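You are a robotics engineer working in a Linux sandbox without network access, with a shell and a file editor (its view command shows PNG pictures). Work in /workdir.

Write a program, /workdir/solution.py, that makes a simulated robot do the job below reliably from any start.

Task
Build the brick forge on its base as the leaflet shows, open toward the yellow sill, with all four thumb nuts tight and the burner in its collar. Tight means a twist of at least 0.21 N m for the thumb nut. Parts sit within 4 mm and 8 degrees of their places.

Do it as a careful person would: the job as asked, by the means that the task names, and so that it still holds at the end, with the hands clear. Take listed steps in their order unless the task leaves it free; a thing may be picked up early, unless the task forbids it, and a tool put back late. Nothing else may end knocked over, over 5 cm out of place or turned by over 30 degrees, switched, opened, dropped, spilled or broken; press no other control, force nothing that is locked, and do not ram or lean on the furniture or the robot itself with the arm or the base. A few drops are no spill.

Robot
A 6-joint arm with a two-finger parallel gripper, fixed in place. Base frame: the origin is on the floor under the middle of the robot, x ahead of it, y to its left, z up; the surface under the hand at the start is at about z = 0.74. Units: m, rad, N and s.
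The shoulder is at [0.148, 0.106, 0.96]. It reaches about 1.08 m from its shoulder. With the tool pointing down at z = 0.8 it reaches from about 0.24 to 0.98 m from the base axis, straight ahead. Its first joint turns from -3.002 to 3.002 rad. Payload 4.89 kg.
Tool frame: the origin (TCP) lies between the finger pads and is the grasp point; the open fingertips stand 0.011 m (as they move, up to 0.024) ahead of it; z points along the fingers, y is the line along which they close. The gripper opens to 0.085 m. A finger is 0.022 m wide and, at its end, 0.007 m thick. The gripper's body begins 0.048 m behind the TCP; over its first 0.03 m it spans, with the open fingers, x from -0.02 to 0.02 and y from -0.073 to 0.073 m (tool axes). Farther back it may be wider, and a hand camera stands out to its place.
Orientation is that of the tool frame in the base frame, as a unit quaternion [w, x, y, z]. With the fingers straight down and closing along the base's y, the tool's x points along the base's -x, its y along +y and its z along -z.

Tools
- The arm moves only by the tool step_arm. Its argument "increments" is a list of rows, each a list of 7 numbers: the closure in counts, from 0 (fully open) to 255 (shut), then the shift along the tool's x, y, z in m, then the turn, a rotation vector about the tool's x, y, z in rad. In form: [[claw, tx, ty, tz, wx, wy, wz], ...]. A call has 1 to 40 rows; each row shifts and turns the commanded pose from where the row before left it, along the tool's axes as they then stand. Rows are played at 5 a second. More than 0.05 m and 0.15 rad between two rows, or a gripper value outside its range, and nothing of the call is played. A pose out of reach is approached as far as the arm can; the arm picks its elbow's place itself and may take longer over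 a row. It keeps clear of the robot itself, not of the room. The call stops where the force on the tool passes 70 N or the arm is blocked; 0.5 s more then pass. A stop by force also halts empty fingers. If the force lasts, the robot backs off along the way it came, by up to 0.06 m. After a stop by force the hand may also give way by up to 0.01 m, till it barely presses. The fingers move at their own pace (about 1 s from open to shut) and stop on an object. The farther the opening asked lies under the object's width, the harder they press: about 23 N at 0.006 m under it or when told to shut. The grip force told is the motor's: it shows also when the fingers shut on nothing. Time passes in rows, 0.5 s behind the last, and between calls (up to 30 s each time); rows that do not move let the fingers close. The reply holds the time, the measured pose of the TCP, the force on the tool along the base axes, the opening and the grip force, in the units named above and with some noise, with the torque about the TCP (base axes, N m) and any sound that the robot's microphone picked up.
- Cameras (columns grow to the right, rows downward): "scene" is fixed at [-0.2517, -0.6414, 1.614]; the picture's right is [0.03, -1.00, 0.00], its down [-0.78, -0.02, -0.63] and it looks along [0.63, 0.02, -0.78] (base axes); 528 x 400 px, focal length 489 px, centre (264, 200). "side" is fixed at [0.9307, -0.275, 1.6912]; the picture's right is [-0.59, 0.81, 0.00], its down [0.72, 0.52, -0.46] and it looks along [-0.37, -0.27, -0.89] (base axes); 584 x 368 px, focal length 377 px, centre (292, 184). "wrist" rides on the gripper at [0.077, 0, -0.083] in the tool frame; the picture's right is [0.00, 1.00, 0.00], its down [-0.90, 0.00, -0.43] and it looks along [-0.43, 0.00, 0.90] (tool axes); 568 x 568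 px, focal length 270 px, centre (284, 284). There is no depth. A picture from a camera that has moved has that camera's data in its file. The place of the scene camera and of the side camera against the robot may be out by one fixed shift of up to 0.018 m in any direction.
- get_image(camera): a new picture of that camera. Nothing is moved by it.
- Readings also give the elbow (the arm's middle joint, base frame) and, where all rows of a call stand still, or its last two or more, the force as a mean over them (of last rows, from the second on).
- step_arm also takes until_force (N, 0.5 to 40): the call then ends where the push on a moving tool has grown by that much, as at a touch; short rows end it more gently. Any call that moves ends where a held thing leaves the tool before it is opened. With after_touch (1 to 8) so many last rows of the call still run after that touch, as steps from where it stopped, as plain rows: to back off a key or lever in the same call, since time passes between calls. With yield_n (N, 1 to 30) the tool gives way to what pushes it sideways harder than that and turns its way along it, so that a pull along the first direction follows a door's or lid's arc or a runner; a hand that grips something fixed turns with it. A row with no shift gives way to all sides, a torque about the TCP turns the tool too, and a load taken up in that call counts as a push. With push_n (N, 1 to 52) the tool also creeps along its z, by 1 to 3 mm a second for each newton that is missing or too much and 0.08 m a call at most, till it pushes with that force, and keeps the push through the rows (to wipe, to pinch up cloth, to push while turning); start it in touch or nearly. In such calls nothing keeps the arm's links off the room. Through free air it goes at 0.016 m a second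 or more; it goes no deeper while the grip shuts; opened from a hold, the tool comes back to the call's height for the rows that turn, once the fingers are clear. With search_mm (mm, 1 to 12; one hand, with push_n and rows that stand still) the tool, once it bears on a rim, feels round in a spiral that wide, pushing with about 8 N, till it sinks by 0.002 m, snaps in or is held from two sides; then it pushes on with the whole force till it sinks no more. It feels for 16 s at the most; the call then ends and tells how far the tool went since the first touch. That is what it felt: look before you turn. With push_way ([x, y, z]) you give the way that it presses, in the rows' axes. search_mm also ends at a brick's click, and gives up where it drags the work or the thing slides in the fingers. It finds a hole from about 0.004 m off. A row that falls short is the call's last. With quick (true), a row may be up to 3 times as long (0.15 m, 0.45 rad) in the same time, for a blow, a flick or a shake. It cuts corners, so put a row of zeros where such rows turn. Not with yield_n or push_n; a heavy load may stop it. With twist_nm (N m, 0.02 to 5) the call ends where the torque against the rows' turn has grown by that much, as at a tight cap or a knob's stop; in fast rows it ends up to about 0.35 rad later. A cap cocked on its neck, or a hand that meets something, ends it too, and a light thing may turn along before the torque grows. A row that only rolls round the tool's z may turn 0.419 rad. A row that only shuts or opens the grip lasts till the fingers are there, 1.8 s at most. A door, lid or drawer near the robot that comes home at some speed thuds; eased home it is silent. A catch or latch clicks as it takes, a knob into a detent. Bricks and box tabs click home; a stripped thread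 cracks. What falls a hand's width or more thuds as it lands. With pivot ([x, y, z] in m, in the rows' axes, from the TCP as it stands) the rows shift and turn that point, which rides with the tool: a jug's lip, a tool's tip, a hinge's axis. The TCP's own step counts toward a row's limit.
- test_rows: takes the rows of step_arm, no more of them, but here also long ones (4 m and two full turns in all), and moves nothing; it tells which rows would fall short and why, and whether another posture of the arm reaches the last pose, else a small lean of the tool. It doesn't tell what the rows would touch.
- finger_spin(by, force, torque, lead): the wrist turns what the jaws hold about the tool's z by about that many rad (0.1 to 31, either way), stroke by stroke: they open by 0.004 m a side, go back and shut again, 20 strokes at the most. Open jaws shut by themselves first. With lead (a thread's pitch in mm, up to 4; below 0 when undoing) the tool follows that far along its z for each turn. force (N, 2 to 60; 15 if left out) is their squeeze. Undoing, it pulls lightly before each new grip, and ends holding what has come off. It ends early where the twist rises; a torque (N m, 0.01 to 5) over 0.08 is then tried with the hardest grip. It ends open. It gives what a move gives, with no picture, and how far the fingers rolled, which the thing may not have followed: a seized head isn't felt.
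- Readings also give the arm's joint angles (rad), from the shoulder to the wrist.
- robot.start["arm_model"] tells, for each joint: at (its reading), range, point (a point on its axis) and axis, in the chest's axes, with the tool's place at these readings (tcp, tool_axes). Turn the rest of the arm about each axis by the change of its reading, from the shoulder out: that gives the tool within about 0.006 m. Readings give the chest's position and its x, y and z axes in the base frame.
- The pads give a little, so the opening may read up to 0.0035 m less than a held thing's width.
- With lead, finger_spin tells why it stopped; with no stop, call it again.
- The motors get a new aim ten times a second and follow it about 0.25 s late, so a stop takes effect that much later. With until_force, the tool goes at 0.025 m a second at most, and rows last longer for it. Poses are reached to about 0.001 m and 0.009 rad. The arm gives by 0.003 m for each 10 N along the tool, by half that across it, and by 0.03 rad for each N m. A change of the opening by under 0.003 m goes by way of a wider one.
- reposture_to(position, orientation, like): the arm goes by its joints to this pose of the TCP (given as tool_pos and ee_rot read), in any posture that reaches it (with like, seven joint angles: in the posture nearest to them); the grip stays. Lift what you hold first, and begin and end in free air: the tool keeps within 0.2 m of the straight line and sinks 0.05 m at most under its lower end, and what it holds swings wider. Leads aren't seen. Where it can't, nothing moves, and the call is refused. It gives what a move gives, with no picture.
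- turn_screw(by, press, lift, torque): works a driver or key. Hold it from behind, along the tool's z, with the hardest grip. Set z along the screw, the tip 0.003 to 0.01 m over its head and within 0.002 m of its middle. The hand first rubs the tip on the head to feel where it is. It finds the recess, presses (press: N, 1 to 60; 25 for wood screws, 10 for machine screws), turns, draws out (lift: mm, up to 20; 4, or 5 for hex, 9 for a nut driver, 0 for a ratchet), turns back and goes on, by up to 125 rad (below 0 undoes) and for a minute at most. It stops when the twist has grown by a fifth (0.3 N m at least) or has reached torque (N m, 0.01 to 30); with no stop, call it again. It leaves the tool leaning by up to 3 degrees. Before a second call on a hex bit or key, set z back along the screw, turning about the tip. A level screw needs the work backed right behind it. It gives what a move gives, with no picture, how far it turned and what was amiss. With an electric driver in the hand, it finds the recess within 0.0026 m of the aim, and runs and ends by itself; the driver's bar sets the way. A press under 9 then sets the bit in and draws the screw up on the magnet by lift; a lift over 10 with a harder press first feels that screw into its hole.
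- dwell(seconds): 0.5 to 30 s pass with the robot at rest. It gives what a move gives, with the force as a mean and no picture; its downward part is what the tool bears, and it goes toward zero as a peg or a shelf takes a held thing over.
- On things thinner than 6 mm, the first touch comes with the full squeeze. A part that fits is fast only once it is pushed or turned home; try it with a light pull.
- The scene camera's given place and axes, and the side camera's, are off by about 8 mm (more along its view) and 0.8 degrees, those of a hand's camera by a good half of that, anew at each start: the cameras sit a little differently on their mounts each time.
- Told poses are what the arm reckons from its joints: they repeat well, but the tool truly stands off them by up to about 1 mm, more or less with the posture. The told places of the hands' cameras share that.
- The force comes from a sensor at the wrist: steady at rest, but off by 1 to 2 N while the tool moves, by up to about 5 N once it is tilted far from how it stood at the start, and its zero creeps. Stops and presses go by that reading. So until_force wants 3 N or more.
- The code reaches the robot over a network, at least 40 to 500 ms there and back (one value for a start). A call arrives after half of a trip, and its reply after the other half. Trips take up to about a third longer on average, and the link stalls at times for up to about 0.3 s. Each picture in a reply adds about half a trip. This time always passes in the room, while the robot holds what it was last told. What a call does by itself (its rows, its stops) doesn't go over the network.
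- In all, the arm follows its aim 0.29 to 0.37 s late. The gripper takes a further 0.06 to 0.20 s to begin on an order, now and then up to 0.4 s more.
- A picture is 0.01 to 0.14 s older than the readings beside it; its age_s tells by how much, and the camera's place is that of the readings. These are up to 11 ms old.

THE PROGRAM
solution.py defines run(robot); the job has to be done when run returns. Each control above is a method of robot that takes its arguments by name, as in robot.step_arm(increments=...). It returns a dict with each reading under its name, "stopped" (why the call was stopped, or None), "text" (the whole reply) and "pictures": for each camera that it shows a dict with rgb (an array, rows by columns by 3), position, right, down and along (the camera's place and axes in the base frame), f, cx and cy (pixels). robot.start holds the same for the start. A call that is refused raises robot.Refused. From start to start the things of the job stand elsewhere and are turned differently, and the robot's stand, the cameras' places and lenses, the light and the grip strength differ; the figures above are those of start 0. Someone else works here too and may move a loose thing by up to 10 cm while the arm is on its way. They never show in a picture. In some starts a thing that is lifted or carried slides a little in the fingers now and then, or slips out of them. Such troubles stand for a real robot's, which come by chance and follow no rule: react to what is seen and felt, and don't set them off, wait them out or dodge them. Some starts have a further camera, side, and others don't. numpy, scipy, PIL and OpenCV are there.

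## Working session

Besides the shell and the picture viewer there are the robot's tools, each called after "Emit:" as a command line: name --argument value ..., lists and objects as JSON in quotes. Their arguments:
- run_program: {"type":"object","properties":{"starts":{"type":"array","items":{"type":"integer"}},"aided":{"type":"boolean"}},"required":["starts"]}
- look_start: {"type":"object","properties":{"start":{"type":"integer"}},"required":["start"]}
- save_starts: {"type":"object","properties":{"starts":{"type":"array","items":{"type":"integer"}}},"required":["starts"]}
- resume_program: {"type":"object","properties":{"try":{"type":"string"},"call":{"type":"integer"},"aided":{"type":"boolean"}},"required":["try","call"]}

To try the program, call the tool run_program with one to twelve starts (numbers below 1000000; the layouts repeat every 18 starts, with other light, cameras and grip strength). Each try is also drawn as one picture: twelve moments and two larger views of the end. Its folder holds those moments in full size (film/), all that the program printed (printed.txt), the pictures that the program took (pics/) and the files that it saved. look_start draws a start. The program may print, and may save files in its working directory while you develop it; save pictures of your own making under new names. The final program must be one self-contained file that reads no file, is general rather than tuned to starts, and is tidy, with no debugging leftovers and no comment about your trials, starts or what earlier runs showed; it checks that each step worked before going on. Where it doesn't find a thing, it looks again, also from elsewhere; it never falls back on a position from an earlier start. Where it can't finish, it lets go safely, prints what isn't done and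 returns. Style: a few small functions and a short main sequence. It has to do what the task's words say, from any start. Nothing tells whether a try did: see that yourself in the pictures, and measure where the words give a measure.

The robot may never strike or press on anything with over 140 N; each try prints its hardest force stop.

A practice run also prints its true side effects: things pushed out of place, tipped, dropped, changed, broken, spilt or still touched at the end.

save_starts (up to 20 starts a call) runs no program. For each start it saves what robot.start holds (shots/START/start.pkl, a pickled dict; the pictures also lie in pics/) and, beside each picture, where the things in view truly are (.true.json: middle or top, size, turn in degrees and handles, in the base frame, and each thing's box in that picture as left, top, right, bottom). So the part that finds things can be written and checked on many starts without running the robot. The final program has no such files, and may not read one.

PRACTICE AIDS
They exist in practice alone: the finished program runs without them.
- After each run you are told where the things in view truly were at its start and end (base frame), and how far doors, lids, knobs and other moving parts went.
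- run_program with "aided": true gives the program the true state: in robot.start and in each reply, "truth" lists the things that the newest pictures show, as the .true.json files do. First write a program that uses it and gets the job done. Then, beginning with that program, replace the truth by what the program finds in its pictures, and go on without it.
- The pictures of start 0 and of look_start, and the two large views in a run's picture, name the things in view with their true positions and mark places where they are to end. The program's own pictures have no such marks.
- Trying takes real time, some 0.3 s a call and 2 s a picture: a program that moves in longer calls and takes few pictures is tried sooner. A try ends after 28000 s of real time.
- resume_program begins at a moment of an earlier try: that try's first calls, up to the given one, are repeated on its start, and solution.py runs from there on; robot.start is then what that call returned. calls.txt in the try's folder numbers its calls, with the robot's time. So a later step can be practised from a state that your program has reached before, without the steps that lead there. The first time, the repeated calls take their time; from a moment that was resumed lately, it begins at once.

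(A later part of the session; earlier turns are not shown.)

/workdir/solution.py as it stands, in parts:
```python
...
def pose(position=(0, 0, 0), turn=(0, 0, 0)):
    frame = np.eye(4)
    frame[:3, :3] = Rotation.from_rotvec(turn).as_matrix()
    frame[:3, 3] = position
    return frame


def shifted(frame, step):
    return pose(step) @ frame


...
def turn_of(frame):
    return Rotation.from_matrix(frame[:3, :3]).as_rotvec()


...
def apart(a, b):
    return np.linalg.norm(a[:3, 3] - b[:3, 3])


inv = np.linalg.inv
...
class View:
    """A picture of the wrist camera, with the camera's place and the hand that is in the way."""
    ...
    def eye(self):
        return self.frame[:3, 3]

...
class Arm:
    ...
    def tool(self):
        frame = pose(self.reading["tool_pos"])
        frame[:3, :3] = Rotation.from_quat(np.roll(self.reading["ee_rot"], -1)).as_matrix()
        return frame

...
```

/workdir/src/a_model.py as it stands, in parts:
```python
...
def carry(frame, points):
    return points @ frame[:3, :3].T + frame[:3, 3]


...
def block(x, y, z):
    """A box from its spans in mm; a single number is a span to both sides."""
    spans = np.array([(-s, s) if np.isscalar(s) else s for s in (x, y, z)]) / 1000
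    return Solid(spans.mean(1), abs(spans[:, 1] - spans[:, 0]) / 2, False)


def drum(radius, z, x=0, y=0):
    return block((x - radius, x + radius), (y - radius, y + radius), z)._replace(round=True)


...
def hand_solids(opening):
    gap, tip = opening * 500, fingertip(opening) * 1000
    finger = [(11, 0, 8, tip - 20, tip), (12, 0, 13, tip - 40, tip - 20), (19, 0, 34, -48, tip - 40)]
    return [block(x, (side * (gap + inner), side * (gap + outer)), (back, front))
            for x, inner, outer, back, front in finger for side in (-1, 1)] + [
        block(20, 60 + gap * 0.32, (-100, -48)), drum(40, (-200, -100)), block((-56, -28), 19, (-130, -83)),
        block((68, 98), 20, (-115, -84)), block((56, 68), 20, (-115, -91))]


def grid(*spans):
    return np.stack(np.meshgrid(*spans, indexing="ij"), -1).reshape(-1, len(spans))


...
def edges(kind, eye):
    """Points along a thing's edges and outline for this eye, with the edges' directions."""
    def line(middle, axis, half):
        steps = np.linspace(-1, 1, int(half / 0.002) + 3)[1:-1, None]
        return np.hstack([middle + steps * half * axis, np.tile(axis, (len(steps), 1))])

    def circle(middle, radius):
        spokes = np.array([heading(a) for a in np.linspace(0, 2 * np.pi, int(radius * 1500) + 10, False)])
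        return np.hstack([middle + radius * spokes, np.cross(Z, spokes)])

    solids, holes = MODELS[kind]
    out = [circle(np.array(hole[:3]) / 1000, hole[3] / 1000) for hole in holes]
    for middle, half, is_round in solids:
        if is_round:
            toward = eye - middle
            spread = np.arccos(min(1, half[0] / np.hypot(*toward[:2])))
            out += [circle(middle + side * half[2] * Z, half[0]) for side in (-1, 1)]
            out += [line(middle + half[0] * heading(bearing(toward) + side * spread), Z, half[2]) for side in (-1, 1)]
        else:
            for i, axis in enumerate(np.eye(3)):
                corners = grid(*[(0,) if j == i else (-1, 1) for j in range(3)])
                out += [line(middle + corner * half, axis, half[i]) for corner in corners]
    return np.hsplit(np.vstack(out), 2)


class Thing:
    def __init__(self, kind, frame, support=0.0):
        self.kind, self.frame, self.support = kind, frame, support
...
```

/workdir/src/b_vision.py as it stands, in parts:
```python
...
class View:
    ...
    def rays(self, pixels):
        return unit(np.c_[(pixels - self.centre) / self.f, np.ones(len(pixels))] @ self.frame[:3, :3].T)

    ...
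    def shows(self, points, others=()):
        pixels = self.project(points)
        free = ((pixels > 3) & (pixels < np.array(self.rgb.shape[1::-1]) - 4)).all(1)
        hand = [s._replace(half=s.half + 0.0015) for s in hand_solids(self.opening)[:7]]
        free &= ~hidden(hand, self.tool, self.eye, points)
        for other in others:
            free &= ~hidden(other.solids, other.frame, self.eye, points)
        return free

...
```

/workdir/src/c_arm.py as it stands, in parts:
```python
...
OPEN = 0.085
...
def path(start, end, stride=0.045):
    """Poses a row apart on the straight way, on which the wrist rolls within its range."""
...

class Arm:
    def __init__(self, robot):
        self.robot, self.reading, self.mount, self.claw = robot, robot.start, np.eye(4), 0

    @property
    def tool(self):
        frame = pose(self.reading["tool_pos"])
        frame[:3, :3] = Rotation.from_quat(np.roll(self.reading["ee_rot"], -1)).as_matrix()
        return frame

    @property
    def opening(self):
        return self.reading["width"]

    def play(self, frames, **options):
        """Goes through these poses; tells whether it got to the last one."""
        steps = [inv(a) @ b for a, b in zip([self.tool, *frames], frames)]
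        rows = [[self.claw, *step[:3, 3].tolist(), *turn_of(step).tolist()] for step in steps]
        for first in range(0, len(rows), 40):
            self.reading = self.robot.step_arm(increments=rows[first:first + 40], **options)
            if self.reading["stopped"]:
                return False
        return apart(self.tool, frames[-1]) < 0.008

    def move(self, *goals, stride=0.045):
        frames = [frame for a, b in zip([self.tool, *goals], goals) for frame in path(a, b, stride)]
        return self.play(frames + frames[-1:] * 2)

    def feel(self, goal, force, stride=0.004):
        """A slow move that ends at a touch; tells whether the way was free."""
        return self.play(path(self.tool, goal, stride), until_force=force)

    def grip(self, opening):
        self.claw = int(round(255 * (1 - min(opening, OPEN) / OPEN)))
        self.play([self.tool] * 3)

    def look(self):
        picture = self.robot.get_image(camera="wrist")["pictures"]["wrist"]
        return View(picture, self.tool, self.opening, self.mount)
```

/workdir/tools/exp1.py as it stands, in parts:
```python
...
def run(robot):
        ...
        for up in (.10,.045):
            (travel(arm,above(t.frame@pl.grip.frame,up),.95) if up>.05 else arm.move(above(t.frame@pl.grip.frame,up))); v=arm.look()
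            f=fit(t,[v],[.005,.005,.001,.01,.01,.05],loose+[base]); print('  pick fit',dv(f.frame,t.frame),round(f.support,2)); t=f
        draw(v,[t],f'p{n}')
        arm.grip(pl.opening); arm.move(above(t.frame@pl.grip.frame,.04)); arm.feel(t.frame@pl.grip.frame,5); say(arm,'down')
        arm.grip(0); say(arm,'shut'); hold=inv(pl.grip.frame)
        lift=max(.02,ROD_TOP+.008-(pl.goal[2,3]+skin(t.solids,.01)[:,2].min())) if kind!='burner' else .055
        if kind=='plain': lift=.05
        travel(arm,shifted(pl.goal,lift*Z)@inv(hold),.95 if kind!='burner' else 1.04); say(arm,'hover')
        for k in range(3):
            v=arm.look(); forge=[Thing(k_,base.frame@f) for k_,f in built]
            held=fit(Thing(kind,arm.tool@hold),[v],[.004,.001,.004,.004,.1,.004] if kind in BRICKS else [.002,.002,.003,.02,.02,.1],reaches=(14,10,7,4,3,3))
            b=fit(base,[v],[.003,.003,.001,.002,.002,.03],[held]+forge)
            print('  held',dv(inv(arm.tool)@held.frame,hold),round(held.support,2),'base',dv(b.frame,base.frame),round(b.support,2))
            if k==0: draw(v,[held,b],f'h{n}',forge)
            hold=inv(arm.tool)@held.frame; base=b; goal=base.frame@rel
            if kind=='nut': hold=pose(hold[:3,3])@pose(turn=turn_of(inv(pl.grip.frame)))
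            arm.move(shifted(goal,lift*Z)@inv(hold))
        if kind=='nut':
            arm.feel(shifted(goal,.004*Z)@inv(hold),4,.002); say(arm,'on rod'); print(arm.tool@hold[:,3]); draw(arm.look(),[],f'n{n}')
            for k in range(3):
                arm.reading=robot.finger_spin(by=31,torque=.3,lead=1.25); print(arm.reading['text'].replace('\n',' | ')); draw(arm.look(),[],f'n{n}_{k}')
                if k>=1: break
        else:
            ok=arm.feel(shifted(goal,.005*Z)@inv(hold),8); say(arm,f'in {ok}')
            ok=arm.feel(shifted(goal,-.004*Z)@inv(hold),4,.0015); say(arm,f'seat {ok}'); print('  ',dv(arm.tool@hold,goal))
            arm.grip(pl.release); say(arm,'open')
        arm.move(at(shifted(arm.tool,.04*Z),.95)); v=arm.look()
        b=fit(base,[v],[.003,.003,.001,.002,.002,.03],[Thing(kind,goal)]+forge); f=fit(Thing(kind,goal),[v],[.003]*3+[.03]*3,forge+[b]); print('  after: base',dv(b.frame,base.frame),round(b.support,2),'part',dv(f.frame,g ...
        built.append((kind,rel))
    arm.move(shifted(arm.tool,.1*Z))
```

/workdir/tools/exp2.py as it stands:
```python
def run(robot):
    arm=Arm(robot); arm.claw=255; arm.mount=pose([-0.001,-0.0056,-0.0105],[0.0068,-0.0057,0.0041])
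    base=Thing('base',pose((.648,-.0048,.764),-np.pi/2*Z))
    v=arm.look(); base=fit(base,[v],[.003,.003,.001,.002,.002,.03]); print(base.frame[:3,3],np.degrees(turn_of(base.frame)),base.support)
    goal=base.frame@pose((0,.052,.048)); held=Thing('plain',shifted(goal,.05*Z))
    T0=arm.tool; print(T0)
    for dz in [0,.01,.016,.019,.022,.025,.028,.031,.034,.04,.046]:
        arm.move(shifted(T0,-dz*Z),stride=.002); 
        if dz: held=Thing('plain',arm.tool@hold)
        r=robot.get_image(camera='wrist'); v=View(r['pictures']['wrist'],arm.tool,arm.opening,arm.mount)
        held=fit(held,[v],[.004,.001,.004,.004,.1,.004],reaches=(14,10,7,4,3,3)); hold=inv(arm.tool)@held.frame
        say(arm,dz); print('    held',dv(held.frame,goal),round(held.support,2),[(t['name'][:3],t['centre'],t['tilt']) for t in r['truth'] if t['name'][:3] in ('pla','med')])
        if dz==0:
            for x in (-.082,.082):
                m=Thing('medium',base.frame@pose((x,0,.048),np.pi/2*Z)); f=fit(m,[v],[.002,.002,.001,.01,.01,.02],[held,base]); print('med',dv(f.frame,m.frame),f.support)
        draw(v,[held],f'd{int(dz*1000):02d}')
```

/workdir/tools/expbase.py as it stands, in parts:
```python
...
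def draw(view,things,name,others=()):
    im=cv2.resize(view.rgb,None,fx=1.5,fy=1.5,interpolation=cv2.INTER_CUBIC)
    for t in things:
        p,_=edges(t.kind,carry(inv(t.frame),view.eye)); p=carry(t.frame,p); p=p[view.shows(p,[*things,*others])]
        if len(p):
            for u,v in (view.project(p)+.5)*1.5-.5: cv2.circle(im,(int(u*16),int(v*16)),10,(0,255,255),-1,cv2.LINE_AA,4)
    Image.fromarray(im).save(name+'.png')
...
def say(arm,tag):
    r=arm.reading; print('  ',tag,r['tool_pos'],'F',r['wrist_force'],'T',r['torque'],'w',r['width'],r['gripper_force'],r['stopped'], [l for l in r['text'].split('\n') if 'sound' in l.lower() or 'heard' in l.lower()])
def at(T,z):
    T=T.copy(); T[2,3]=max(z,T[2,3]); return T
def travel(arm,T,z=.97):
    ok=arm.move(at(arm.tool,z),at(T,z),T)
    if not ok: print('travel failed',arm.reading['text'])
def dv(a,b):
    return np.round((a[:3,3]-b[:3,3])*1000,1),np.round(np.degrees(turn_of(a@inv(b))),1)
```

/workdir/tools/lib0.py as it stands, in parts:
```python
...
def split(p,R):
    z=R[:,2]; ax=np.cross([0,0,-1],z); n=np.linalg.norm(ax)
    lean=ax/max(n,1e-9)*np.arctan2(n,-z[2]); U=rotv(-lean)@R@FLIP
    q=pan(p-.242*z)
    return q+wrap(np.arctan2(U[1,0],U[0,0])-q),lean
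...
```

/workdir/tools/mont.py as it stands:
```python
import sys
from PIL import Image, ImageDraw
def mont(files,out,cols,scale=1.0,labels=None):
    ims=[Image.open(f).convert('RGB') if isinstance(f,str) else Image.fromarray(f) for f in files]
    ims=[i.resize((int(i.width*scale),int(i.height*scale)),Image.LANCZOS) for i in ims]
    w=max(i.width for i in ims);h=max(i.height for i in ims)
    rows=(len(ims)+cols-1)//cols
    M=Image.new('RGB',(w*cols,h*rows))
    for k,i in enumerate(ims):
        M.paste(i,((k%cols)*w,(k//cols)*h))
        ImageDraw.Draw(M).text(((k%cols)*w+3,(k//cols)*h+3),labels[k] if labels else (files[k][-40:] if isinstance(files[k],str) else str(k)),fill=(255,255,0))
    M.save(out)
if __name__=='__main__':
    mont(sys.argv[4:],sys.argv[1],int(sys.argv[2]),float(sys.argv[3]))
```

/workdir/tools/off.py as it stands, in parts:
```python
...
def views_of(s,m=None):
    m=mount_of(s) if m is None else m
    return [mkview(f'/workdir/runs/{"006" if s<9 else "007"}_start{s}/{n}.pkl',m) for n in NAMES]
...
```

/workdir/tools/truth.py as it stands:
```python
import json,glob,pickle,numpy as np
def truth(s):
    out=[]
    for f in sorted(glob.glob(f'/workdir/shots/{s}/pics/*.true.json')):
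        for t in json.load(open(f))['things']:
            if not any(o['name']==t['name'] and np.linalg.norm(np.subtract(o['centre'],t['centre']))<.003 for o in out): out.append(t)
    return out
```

Emit:
resume_program --try "009_start8" --call 109 --aided true

```text
start 8: the program ran to its end; ended at 227 s after 23 calls; force stops 0; side effects: forge medium is still touched; picture: runs/010_start8/film.png
truly, at the start (base frame, m): forge base middle [0.638, -0.005, 0.816], turned -90.0 degrees; long brick middle [0.723, 0.314, 0.765], turned 0.0 degrees; short brick middle [0.557, -0.501, 0.756], turned 16.0 degrees; short brick middle [0.498, -0.171, 0.762], turned 9.0 degrees; medium brick middle [0.753, 0.178, 0.765], turned 0.0 degrees; medium brick middle [0.753, 0.246, 0.765], turned 1.0 degrees; plain brick middle [0.789, -0.054, 0.756], turned -94.0 degrees; long brick middle [0.75, 0.385, 0.765], turned -8.0 degrees; short brick middle [0.474, 0.306, 0.756], turned -100.0 degrees; short brick middle [0.46, 0.14, 0.756], turned -170.0 degrees; forge roof middle [0.754, -0.29, 0.785], turned -90.0 degrees; gas burner middle [0.44, -0.326, 0.801], turned 149.0 degrees; thumb nut middle [0.461, 0.074, 0.748], turned 56.0 degrees; thumb nut middle [0.608, 0.2, 0.757], turned 151.0 degrees; thumb nut middle [0.496, 0.429, 0.748], turned 72.0 degrees; thumb nut middle [0.422, 0.202, 0.748], turned -103.0 degrees
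truly, at the end (base frame, m): forge base middle [0.638, -0.005, 0.816], turned -90.0 degrees; long brick middle [0.7, -0.004, 0.78], turned 90.0 degrees; short brick middle [0.629, -0.086, 0.78], turned 0.0 degrees; short brick middle [0.629, 0.077, 0.78], turned 0.0 degrees; medium brick middle [0.647, 0.077, 0.812], turned 0.0 degrees; medium brick middle [0.648, -0.087, 0.869], turned 0.0 degrees; plain brick middle [0.789, -0.054, 0.756], turned -94.0 degrees; long brick middle [0.75, 0.385, 0.765], turned -8.0 degrees; short brick middle [0.474, 0.306, 0.756], turned -100.0 degrees; short brick middle [0.46, 0.14, 0.756], turned -170.0 degrees; forge roof middle [0.754, -0.29, 0.785], turned -90.0 degrees; gas burner middle [0.44, -0.326, 0.801], turned 149.0 degrees; thumb nut middle [0.461, 0.074, 0.748], turned 56.0 degrees; thumb nut middle [0.608, 0.2, 0.757], turned 151.0 degrees; thumb nut middle [0.496, 0.429, 0.748], turned 72.0 degrees; thumb nut middle [0.422, 0.202, 0.748], turned -103.0 degrees
('pla', [0.789, -0.054, 0.756], 0)]
   0.016 [0.6469, -0.0868, 0.9117] F [0.3, -0.7, -0.2] T [0.12, -0.03, 0.0] w 0.036 25.0 None []
    held (array([ 3.4,  8.3, 40.1]), array([-6.6, -0.1, -0.1])) 0.29 [('med', [0.647, 0.077, 0.812], 0), ('med', [0.647, -0.087, 0.899], 0), ('pla', [0.789, -0.054, 0.756], 0)]
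   0.019 [0.6474, -0.0872, 0.9095] F [-0.1, -0.1, -1.1] T [0.03, -0.06, 0.01] w 0.036 25.0 None []
    held (array([ 4.1,  8.7, 39. ]), array([-6.7, -0.1, -0.1])) 0.29 [('med', [0.647, 0.077, 0.812], 0), ('med', [0.647, -0.087, 0.896], 0), ('pla', [0.789, -0.054, 0.756], 0)]
   0.022 [0.6474, -0.0873, 0.9061] F [0.6, -0.7, -0.2] T [0.12, 0.06, -0.01] w 0.036 24.9 None []
    held (array([ 4.5,  9. , 38.2]), array([-7.5,  0.1, -0.1])) 0.32 [('med', [0.647, 0.077, 0.812], 0), ('med', [0.647, -0.087, 0.893], 0), ('pla', [0.789, -0.054, 0.756], 0)]
   0.025 [0.648, -0.0864, 0.9034] F [0.3, -0.3, 0.5] T [0.08, 0.0, 0.01] w 0.036 24.7 None []
    held (array([ 5.3, 10.2, 36.7]), array([-6. , -0.1, -0.1])) 0.26 [('med', [0.647, 0.077, 0.812], 0), ('med', [0.648, -0.087, 0.89], 0), ('pla', [0.789, -0.054, 0.756], 0)]
   0.028 [0.6469, -0.0872, 0.8998] F [-0.1, -0.4, -1.0] T [0.1, -0.04, -0.02] w 0.036 24.9 None []
    held (array([ 4.8,  8.9, 36.8]), array([-6.8, -0.1, -0.1])) 0.24 [('med', [0.647, 0.077, 0.812], 0), ('med', [0.647, -0.087, 0.887], 0), ('pla', [0.789, -0.054, 0.756], 0)]
   0.031 [0.6471, -0.0872, 0.8975] F [0.4, -0.2, -0.3] T [0.06, 0.03, 0.0] w 0.036 24.5 None []
    held (array([ 5.2,  9.5, 36.2]), array([-5.9, -0.1, -0.1])) 0.25 [('med', [0.647, 0.077, 0.812], 0), ('med', [0.647, -0.087, 0.884], 0), ('pla', [0.789, -0.054, 0.756], 0)]
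   0.034 [0.648, -0.0865, 0.8939] F [0.1, -0.5, -0.7] T [0.11, -0.01, -0.02] w 0.036 25.1 None []
    held (array([ 6.3, 11.5, 33.6]), array([-5.6, -0. , -0.1])) 0.27 [('med', [0.647, 0.077, 0.812], 0), ('med', [0.648, -0.087, 0.881], 0), ('pla', [0.789, -0.054, 0.756], 0)]
   0.04 [0.6471, -0.0871, 0.8879] F [0.5, -0.2, -0.7] T [0.05, 0.07, 0.02] w 0.036 25.2 None []
    held (array([ 6.5, 11.2, 32.4]), array([-5.3, -0.5, -0.1])) 0.3 [('med', [0.647, 0.077, 0.812], 0), ('med', [0.647, -0.087, 0.875], 0), ('pla', [0.789, -0.054, 0.756], 0)]
   0.046 [0.6476, -0.0873, 0.8824] F [0.4, 0.6, -0.1] T [-0.06, 0.03, 0.0] w 0.036 25.0 None []
    held (array([ 7.1, 11.8, 30.5]), array([-6.3, -0.1, -0.1])) 0.26 [('med', [0.647, 0.077, 0.812], 0), ('med', [0.648, -0.087, 0.869], 0), ('pla', [0.789, -0.054, 0.756], 0)]
```

```bash
cd /workdir && cat > tools/exp3.py <<'EOF'
def run(robot):
    arm=Arm(robot); arm.claw=255; T0=arm.tool
    def rows(r,tag):
        arm.reading=robot.step_arm(increments=r); print(tag,*dv(arm.tool,T0),np.round(np.degrees(turn_of(arm.tool@inv(T0))),2))
    still=[[255,0,0,0,0,0,0]]
    for i in range(3): rows(still,'still')
    u=T0[:3,:3].T@Z
    for i in range(6): rows([[255,*(u*.003),0,0,0]]+still,'up')
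    rows(still*5,'still')
    for i in range(3): rows([[255,*(-u*.002),0,0,0]]*3+still,'down')
    u=T0[:3,:3].T@X
    for i in range(5): rows([[255,*(u*.0003),0,0,0]]+still,'x')
    for i in range(5): rows([[255,*(-u*.0003),0,0,0]]+still,'-x')
EOF
cat src/[a-e]_*.py tools/expbase.py tools/exp3.py > solution.py
```

```text
(no output)
```

Emit:
resume_program --try "009_start8" --call 129 --aided true

```text
start 8: the program ran to its end; ended at 269 s after 23 calls; force stops 0; side effects: forge plain is still touched; picture: runs/011_start8/film.png
truly, at the start (base frame, m): forge base middle [0.638, -0.005, 0.816], turned -90.0 degrees; long brick middle [0.723, 0.314, 0.765], turned 0.0 degrees; short brick middle [0.557, -0.501, 0.756], turned 16.0 degrees; short brick middle [0.498, -0.171, 0.762], turned 9.0 degrees; medium brick middle [0.753, 0.178, 0.765], turned 0.0 degrees; medium brick middle [0.753, 0.246, 0.765], turned 1.0 degrees; plain brick middle [0.789, -0.054, 0.756], turned -94.0 degrees; long brick middle [0.75, 0.385, 0.765], turned -8.0 degrees; short brick middle [0.474, 0.306, 0.756], turned -100.0 degrees; short brick middle [0.46, 0.14, 0.756], turned -170.0 degrees; forge roof middle [0.754, -0.29, 0.785], turned -90.0 degrees; gas burner middle [0.44, -0.326, 0.801], turned 149.0 degrees; thumb nut middle [0.461, 0.074, 0.748], turned 56.0 degrees; thumb nut middle [0.608, 0.2, 0.757], turned 151.0 degrees; thumb nut middle [0.496, 0.429, 0.748], turned 72.0 degrees; thumb nut middle [0.422, 0.202, 0.748], turned -103.0 degrees
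truly, at the end (base frame, m): forge base middle [0.638, -0.005, 0.816], turned -90.0 degrees; long brick middle [0.7, -0.004, 0.78], turned 90.0 degrees; short brick middle [0.629, -0.086, 0.78], turned 0.0 degrees; short brick middle [0.629, 0.077, 0.78], turned 0.0 degrees; medium brick middle [0.647, 0.077, 0.812], turned 0.0 degrees; medium brick middle [0.647, -0.087, 0.812], turned 0.0 degrees; plain brick middle [0.701, -0.004, 0.857], turned 91.0 degrees; long brick middle [0.75, 0.385, 0.765], turned -8.0 degrees; short brick middle [0.474, 0.306, 0.756], turned -100.0 degrees; short brick middle [0.46, 0.14, 0.756], turned -170.0 degrees; forge roof middle [0.754, -0.29, 0.785], turned -90.0 degrees; gas burner middle [0.44, -0.326, 0.801], turned 149.0 degrees; thumb nut middle [0.461, 0.074, 0.748], turned 56.0 degrees; thumb nut middle [0.608, 0.2, 0.757], turned 151.0 degrees; thumb nut middle [0.496, 0.429, 0.748], turned 72.0 degrees; thumb nut middle [0.422, 0.202, 0.748], turned -103.0 degrees
still [0. 0. 0.] [-0. -0.  0.] [-0. -0.  0.]
still [0. 0. 0.] [-0. -0.  0.] [-0. -0.  0.]
still [0. 0. 0.] [-0. -0.  0.] [-0. -0.  0.]
up [-0.1  0.   2.8] [-0. -0.  0.] [-0. -0.  0.]
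up [-0.2  0.3  6. ] [-0. -0.  0.] [-0. -0.  0.]
up [0.  0.2 8.9] [-0. -0.  0.] [-0. -0.  0.]
up [-0.2  0.2 12.2] [-0. -0.  0.] [-0. -0.  0.]
up [ 0.1  0.1 14.8] [-0. -0.  0.] [-0. -0.  0.]
up [ 0.   0.4 18.1] [-0. -0.  0.] [-0. -0.  0.]
still [ 0.   0.4 18. ] [-0. -0.  0.] [-0. -0.  0.]
down [-0.1  0.4 11.7] [-0. -0.  0.] [-0. -0.  0.]
down [-0.1  0.4  6.1] [-0. -0.  0.] [-0. -0.  0.]
down [ 0.2  0.6 -0.5] [-0. -0.  0.] [-0. -0.  0.]
x [ 0.2  0.6 -0.4] [-0. -0.  0.] [-0. -0.  0.]
x [ 0.2  0.6 -0.4] [-0. -0.  0.] [-0. -0.  0.]
x [ 1.   1.2 -0.8] [-0. -0.  0.] [-0. -0.  0.]
x [ 1.   1.2 -0.7] [-0. -0.  0.] [-0. -0.  0.]
x [ 1.   1.2 -0.7] [-0. -0.  0.] [-0. -0.  0.]
-x [ 1.   1.2 -0.7] [-0. -0.  0.] [-0. -0.  0.]
-x [ 1.   1.2 -0.7] [-0. -0.  0.] [-0. -0.  0.]
-x [ 1.   1.2 -0.7] [-0. -0.  0.] [-0. -0.  0.]
-x [ 0.1  0.6 -0.2] [-0. -0.  0.] [-0. -0.  0.]
-x [ 0.3  0.7 -0.4] [-0. -0.  0.] [-0. -0.  0.]
```

```bash
cd /workdir && python3 - <<'EOF'
s=open('src/c_arm.py').read()
a=s.index('class Arm:')
s=s[:a]+'''class Arm:
    def __init__(self, robot):
        self.robot, self.reading, self.mount, self.claw = robot, robot.start, np.eye(4), 0
        self.aim = self.tool

    @property
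    def tool(self):
        frame = pose(self.reading["tool_pos"])
        frame[:3, :3] = Rotation.from_quat(np.roll(self.reading["ee_rot"], -1)).as_matrix()
        return frame

    @property
    def opening(self):
        return self.reading["width"]

    def play(self, frames, **options):
        """Goes through these poses; tells whether it got to the last one."""
        steps = [inv(a) @ b for a, b in zip([self.aim, *frames], frames)]
        rows = [[self.claw, *step[:3, 3].tolist(), *turn_of(step).tolist()] for step in steps]
        for first in range(0, len(rows), 40):
            self.reading = self.robot.step_arm(increments=rows[first:first + 40], **options)
            if self.reading["stopped"]:
                break
        miss = frames[-1][:3, 3] - self.tool[:3, 3]
        arrived = not self.reading["stopped"] and np.linalg.norm(miss) < 0.008
        # The joints stick a little, so that one reading tells the commanded pose only in part.
        trust = 0.3 if apart(self.aim, frames[-1]) > 0.003 else 0
        self.aim = shifted(self.tool, (1 - trust) * miss) if arrived else self.tool
        return arrived

    def move(self, *goals, stride=0.045):
        frames = [frame for a, b in zip([self.aim, *goals], goals) for frame in path(a, b, stride)]
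        return self.play(frames + frames[-1:] * 2)

    def feel(self, goal, force, stride=0.004, **options):
        """A slow move that ends at a touch; tells whether the way was free."""
        return self.play(path(self.aim, goal, stride), until_force=force, **options)

    def grip(self, opening):
        self.claw = int(round(255 * (1 - min(opening, OPEN) / OPEN)))
        self.play([self.aim] * 3)

    def look(self):
        picture = self.robot.get_image(camera="wrist")["pictures"]["wrist"]
        return View(picture, self.tool, self.opening, self.mount)
'''
open('src/c_arm.py','w').write(s)
s=open('tools/exp2.py').read()
s=s.replace("[0,.01,.016,.019,.022,.025,.028,.031,.034,.04,.046]","[0,.014,.018,.022,.026,.034,.044]").replace(" if t['name'][:3] in ('pla','med')"," if t['name'][:3] in ('pla',)").replace("print(T0)","")
open('tools/exp2.py','w').write(s)
EOF
cat src/[a-e]_*.py tools/expbase.py tools/exp2.py > solution.py
```

```text
(no output)
```

Emit:
resume_program --try "009_start8" --call 129 --aided true

```text
start 8: the program ran to its end; ended at 259 s after 15 calls; force stops 0; side effects: forge plain is still touched; picture: runs/012_start8/film.png
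truly, at the start (base frame, m): forge base middle [0.638, -0.005, 0.816], turned -90.0 degrees; long brick middle [0.723, 0.314, 0.765], turned 0.0 degrees; short brick middle [0.557, -0.501, 0.756], turned 16.0 degrees; short brick middle [0.498, -0.171, 0.762], turned 9.0 degrees; medium brick middle [0.753, 0.178, 0.765], turned 0.0 degrees; medium brick middle [0.753, 0.246, 0.765], turned 1.0 degrees; plain brick middle [0.789, -0.054, 0.756], turned -94.0 degrees; long brick middle [0.75, 0.385, 0.765], turned -8.0 degrees; short brick middle [0.474, 0.306, 0.756], turned -100.0 degrees; short brick middle [0.46, 0.14, 0.756], turned -170.0 degrees; forge roof middle [0.754, -0.29, 0.785], turned -90.0 degrees; gas burner middle [0.44, -0.326, 0.801], turned 149.0 degrees; thumb nut middle [0.461, 0.074, 0.748], turned 56.0 degrees; thumb nut middle [0.608, 0.2, 0.757], turned 151.0 degrees; thumb nut middle [0.496, 0.429, 0.748], turned 72.0 degrees; thumb nut middle [0.422, 0.202, 0.748], turned -103.0 degrees
truly, at the end (base frame, m): forge base middle [0.638, -0.005, 0.816], turned -90.0 degrees; long brick middle [0.7, -0.004, 0.78], turned 90.0 degrees; short brick middle [0.629, -0.086, 0.78], turned 0.0 degrees; short brick middle [0.629, 0.077, 0.78], turned 0.0 degrees; medium brick middle [0.647, 0.078, 0.812], turned 0.0 degrees; medium brick middle [0.647, -0.087, 0.812], turned 0.0 degrees; plain brick middle [0.701, -0.004, 0.815], turned 91.0 degrees; long brick middle [0.75, 0.385, 0.765], turned -8.0 degrees; short brick middle [0.474, 0.306, 0.756], turned -100.0 degrees; short brick middle [0.46, 0.14, 0.756], turned -170.0 degrees; forge roof middle [0.754, -0.29, 0.785], turned -90.0 degrees; gas burner middle [0.44, -0.326, 0.801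], turned 149.0 degrees; thumb nut middle [0.461, 0.074, 0.748], turned 56.0 degrees; thumb nut middle [0.608, 0.2, 0.757], turned 151.0 degrees; thumb nut middle [0.496, 0.429, 0.748], turned 72.0 degrees; thumb nut middle [0.422, 0.202, 0.748], turned -103.0 degrees
[ 0.6485 -0.0044  0.7644] [  0.052   -0.0117 -89.6411] 0.3688457410881352
   0 [0.7006, -0.008, 0.8738] F [-0.6, 0.2, -0.6] T [-0.06, -0.08, 0.0] w 0.036 25.2 None []
    held (array([-0.1, -1.2, 45.7]), array([ 0.1, -0. ,  0.1])) 0.9 [('pla', [0.701, -0.004, 0.858], 3)]
med (array([-0.5, -0.2, -1.2]), array([ 0.5,  0.1, -0.6])) 0.9710077733704539
med (array([0., 0., 0.]), array([-0.,  0.,  0.])) 0.0
   0.014 [0.7009, -0.008, 0.8603] F [-0.2, 0.2, -0.7] T [-0.05, -0.02, -0.01] w 0.036 24.9 None []
    held (array([-0. , -1. , 32.2]), array([ 0.1, -0. ,  0.2])) 0.91 [('pla', [0.701, -0.004, 0.844], 3)]
   0.018 [0.7009, -0.0081, 0.8566] F [-0.2, -0.1, 3.1] T [0.18, -0.03, 0.01] w 0.036 25.0 None []
    held (array([ 0.1, -0.8, 28.7]), array([0.4, 0.1, 0.4])) 0.9 [('pla', [0.701, -0.004, 0.841], 3)]
   0.022 [0.7008, -0.0077, 0.8513] F [-0.1, -0.4, -0.4] T [0.02, -0.03, 0.02] w 0.036 24.4 None []
    held (array([-0.1, -2.6, 26.1]), array([-1. ,  0.1, -0.3])) 0.84 [('pla', [0.701, -0.004, 0.835], 6)]
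   0.026 [0.701, -0.0078, 0.8476] F [-0.4, -0.2, -0.4] T [0.01, -0.06, 0.01] w 0.036 25.1 None []
    held (array([-0.2, -2.5, 22.9]), array([-1.1,  0.1,  0.2])) 0.82 [('pla', [0.701, -0.004, 0.832], 6)]
   0.034 [0.7006, -0.0077, 0.84] F [-0.6, -0.2, -0.1] T [0.0, -0.08, 0.0] w 0.036 24.6 None []
    held (array([-0.2, -2.3, 15.1]), array([-0.7, -0.3,  0.2])) 0.85 [('pla', [0.701, -0.004, 0.824], 6)]
   0.044 [0.7013, -0.0077, 0.831] F [0.0, 1.2, 4.0] T [-0.25, 0.03, -0.01] w 0.036 24.4 None []
    held (array([ 0.5, -0.9,  4.2]), array([-0.3,  0.1,  0.1])) 0.86 [('pla', [0.701, -0.004, 0.815], 3)]
```

```bash
cd /workdir && python3 - <<'EOF'
from PIL import Image
import numpy as np
a=Image.open('runs/012_start8/d00.png').crop((250,280,600,760)); b=Image.open('runs/009_start8/h6.png').crop((250,280,600,760))
import sys; sys.path.insert(0,'tools')
from mont import mont
g=lambda i:(255*(np.array(i)/255.)**.6).astype('uint8')
mont([g(a),g(b)],'v/a.png',2,2)
EOF
```

```text
(no output)
```

View /workdir/v/a.png

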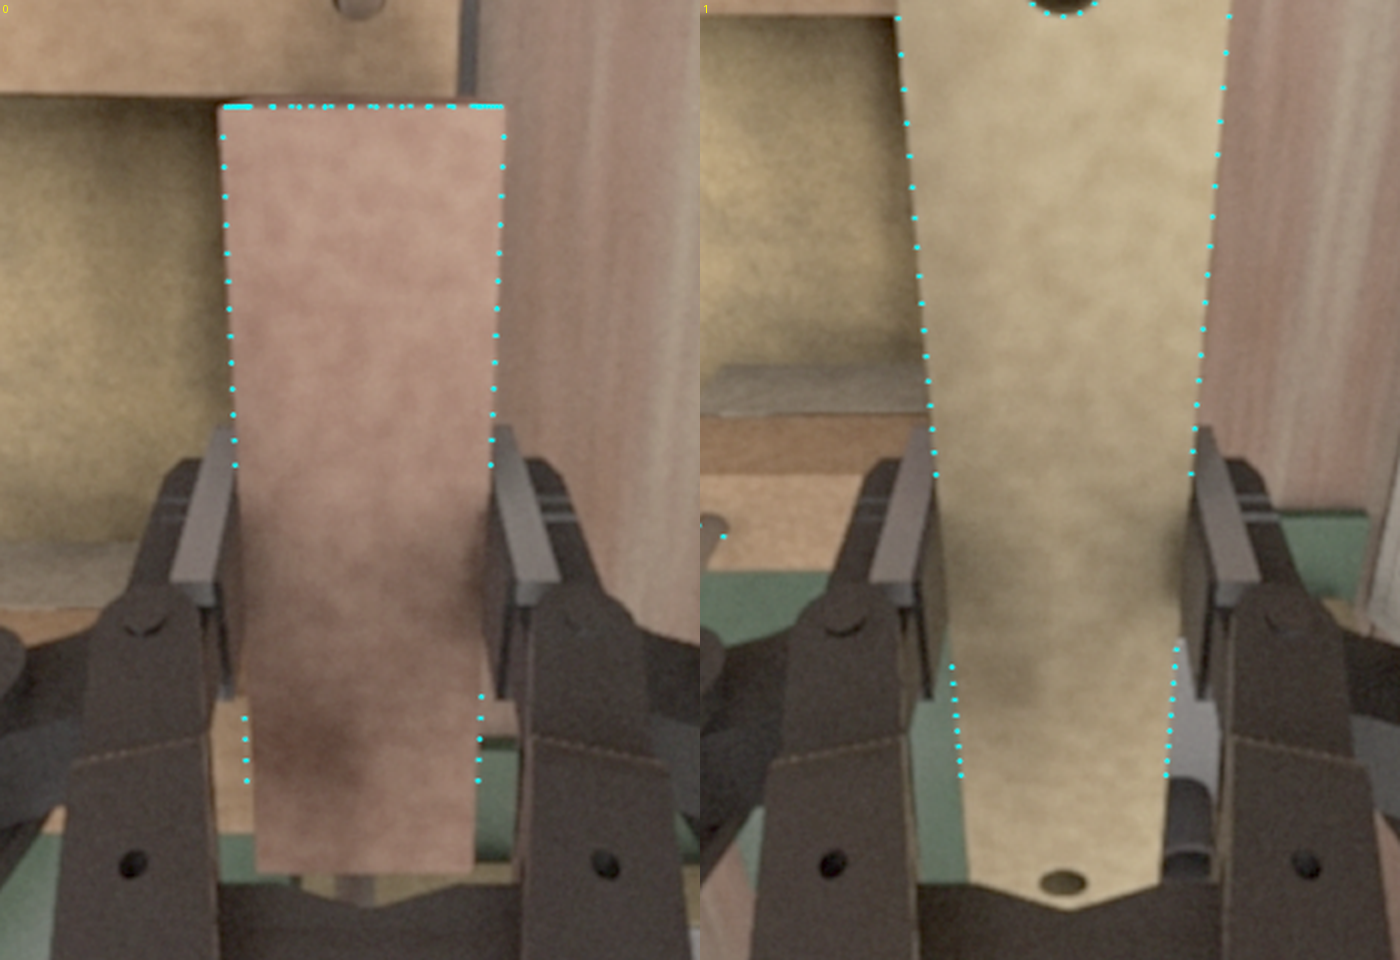

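```bash
cd /workdir/tools && cat > t4.py <<'EOF'
from off import *
A=[];B=[]
for s in range(18):
    V=views_of(s); g=np.median([v.rgb.astype('f4').sum(2) for v in V],0)
    col=g[440:540,254:260].mean(1)+g[440:540,308:314].mean(1); col=np.log(col); d=col[2:]-col[:-2]; r=441+d.argmin()
    v=V[0]; ray=v.rays(np.array([[284.,r]]))[0]@v.tool[:3,:3]; e=carry(inv(v.tool),v.eye)
    A.append((ray[2],-ray[0])); B.append(ray[2]*e[0]-ray[0]*e[2])
    print(s,r,np.round(e*1000,1),'z at x=20:',round((e[2]+(0.02-e[0])*ray[2]/ray[0])*1000,1))
print(np.linalg.lstsq(np.array(A),np.array(B),rcond=None)[0])
EOF
python3 t4.py
```

```text
0 507 [ 74.    1.5 -78.2] z at x=20: -53.1
1 494 [ 80.8   0.2 -84.4] z at x=20: -53.9
2 487 [ 74.1  -0.7 -82.3] z at x=20: -54.3
3 460 [ 82.8  -0.2 -92.5] z at x=20: -54.6
4 497 [ 74.3  -0.2 -80.3] z at x=20: -53.7
5 513 [ 71.8   1.6 -77.1] z at x=20: -53.5
6 495 [ 78.3  -5.7 -83.5] z at x=20: -54.8
7 485 [ 76.4  -2.9 -83.5] z at x=20: -54.2
8 483 [ 86.7  -1.  -91.2] z at x=20: -55.0
9 516 [ 77.9  -5.  -79.3] z at x=20: -53.7
10 506 [ 78.6  -0.8 -81.9] z at x=20: -54.1
11 470 [ 78.7   2.5 -88.7] z at x=20: -54.9
12 474 [ 77.6   1.4 -89.6] z at x=20: -56.0
13 503 [ 75.3  -0.4 -80.9] z at x=20: -54.0
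14 467 [ 83.5   1.2 -92.4] z at x=20: -54.9
15 493 [ 79.    1.3 -85. ] z at x=20: -54.7
16 473 [ 80.    2.2 -90.5] z at x=20: -55.9
17 487 [ 75.3   8.  -83.4] z at x=20: -54.8
[ 0.0074 -0.0479]
```

```bash
cd /workdir && python3 - <<'EOF'
s=open('src/a_model.py').read()
s=s.replace('''        block(20, 60 + gap * 0.32, (-100, -48)), drum(40, (-200, -100)), block((-56, -28), 19, (-130, -83)),
        block((68, 98), 20, (-115, -84)), block((56, 68), 20, (-115, -91))]''','''        block(8, 60 + gap * 0.32, (-60, -48)), block(20, 60 + gap * 0.32, (-100, -57)), drum(40, (-200, -100)),
        block((-56, -28), 19, (-130, -83)), block((68, 98), 20, (-115, -84)), block((56, 68), 20, (-115, -91))]''')
s=s.replace('''            for i, axis in enumerate(np.eye(3)):
                corners = grid(*[(0,) if j == i else (-1, 1) for j in range(3)])
                out += [line(middle + corner * half, axis, half[i]) for corner in corners]
''','''            for i, axis in enumerate(np.eye(3)):
                for corner in grid(*[(0,) if j == i else (-1, 1) for j in range(3)]):
                    toward = eye - middle - corner * half
                    # Faces that are seen edge-on show no edges of their own.
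                    breadths = corner * toward * 2 * half.prod() / half[i] / half / (toward @ toward)
                    if breadths.max() > 0.01:
                        out.append(line(middle + corner * half, axis, half[i]))
''')
open('src/a_model.py','w').write(s)
s=open('src/b_vision.py').read()
s=s.replace("hand_solids(self.opening)[:7]","hand_solids(self.opening)[:8]")
open('src/b_vision.py','w').write(s)
s=open('tools/exp1.py').read()
s=s.replace('''            ok=arm.feel(shifted(goal,.005*Z)@inv(hold),8); say(arm,f'in {ok}')
''','''            for k in range(4):
                ok=arm.feel(shifted(arm.aim,(goal[2,3]+.005-(arm.aim@hold)[2,3])*Z) if k else shifted(goal,.005*Z)@inv(hold),6); say(arm,f'in {ok} {dv(arm.tool@hold,goal)[0]}')
                if ok: break
''')
s=s.replace("ok=arm.feel(shifted(goal,-.004*Z)@inv(hold),4,.0015)","ok=arm.feel(shifted(arm.aim,-.009*Z),4,.0015)")
s=s.replace("r['stopped'], [l","bool(r['stopped']), [l")
s=s.replace("            if k==0: draw(v,[held,b],f'h{n}',forge)\n","            if k==0: draw(v,[held,b],f'h{n}',forge)\n            if k==1: print('   true',[(t['centre'],t['yaw'],t['tilt']) for t in robot.get_image(camera='wrist')['truth'] if np.linalg.norm(t['centre']-held.frame[:3,3])<.02],held.frame[:3,3])\n")
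s=s.replace("for k in range(3):\n            v=arm.look()","for k in range(2):\n            v=arm.look()")
s=s.replace("print(arm.reading['text'].replace('\\n',' | '))","say(arm,'spin'); print('SPIN',arm.reading['text'].split('chest axes')[1].split('\\n')[1:]); arm.aim=arm.tool; arm.claw=int(255*(1-arm.opening/OPEN))")
s=s.replace("        arm.move(at(shifted(arm.tool,.04*Z),.95)); v=arm.look()","        arm.move(at(shifted(arm.aim,.04*Z),.95)); v=arm.look()")
s=s.replace(".95 if kind!='burner' else 1.04",".96 if kind!='burner' else 1.04").replace("at(arm.tool,z)","at(arm.aim,z)")
open('tools/exp1.py','w').write(s)
EOF
sed -n '1,/^def run/p' tools/exp1.py | head -n -1 > tools/expbase.py; cat src/[a-e]_*.py tools/exp1.py > solution.py; cat > tools/show.sh <<'EOF'
#!/bin/bash
cut -c1-${2:-230} $1/printed.txt | sed -e 's/array(//g; s/)//g; s/  */ /g; s/\[ /[/g; s/ ,/,/g; s/ \]/]/g; s/\[\]$//' | grep -v -e '^chest' -e '^elbow' -e '^joint' -e '^ee_rot'
EOF
chmod +x tools/show.sh
```

```text
(no output)
```

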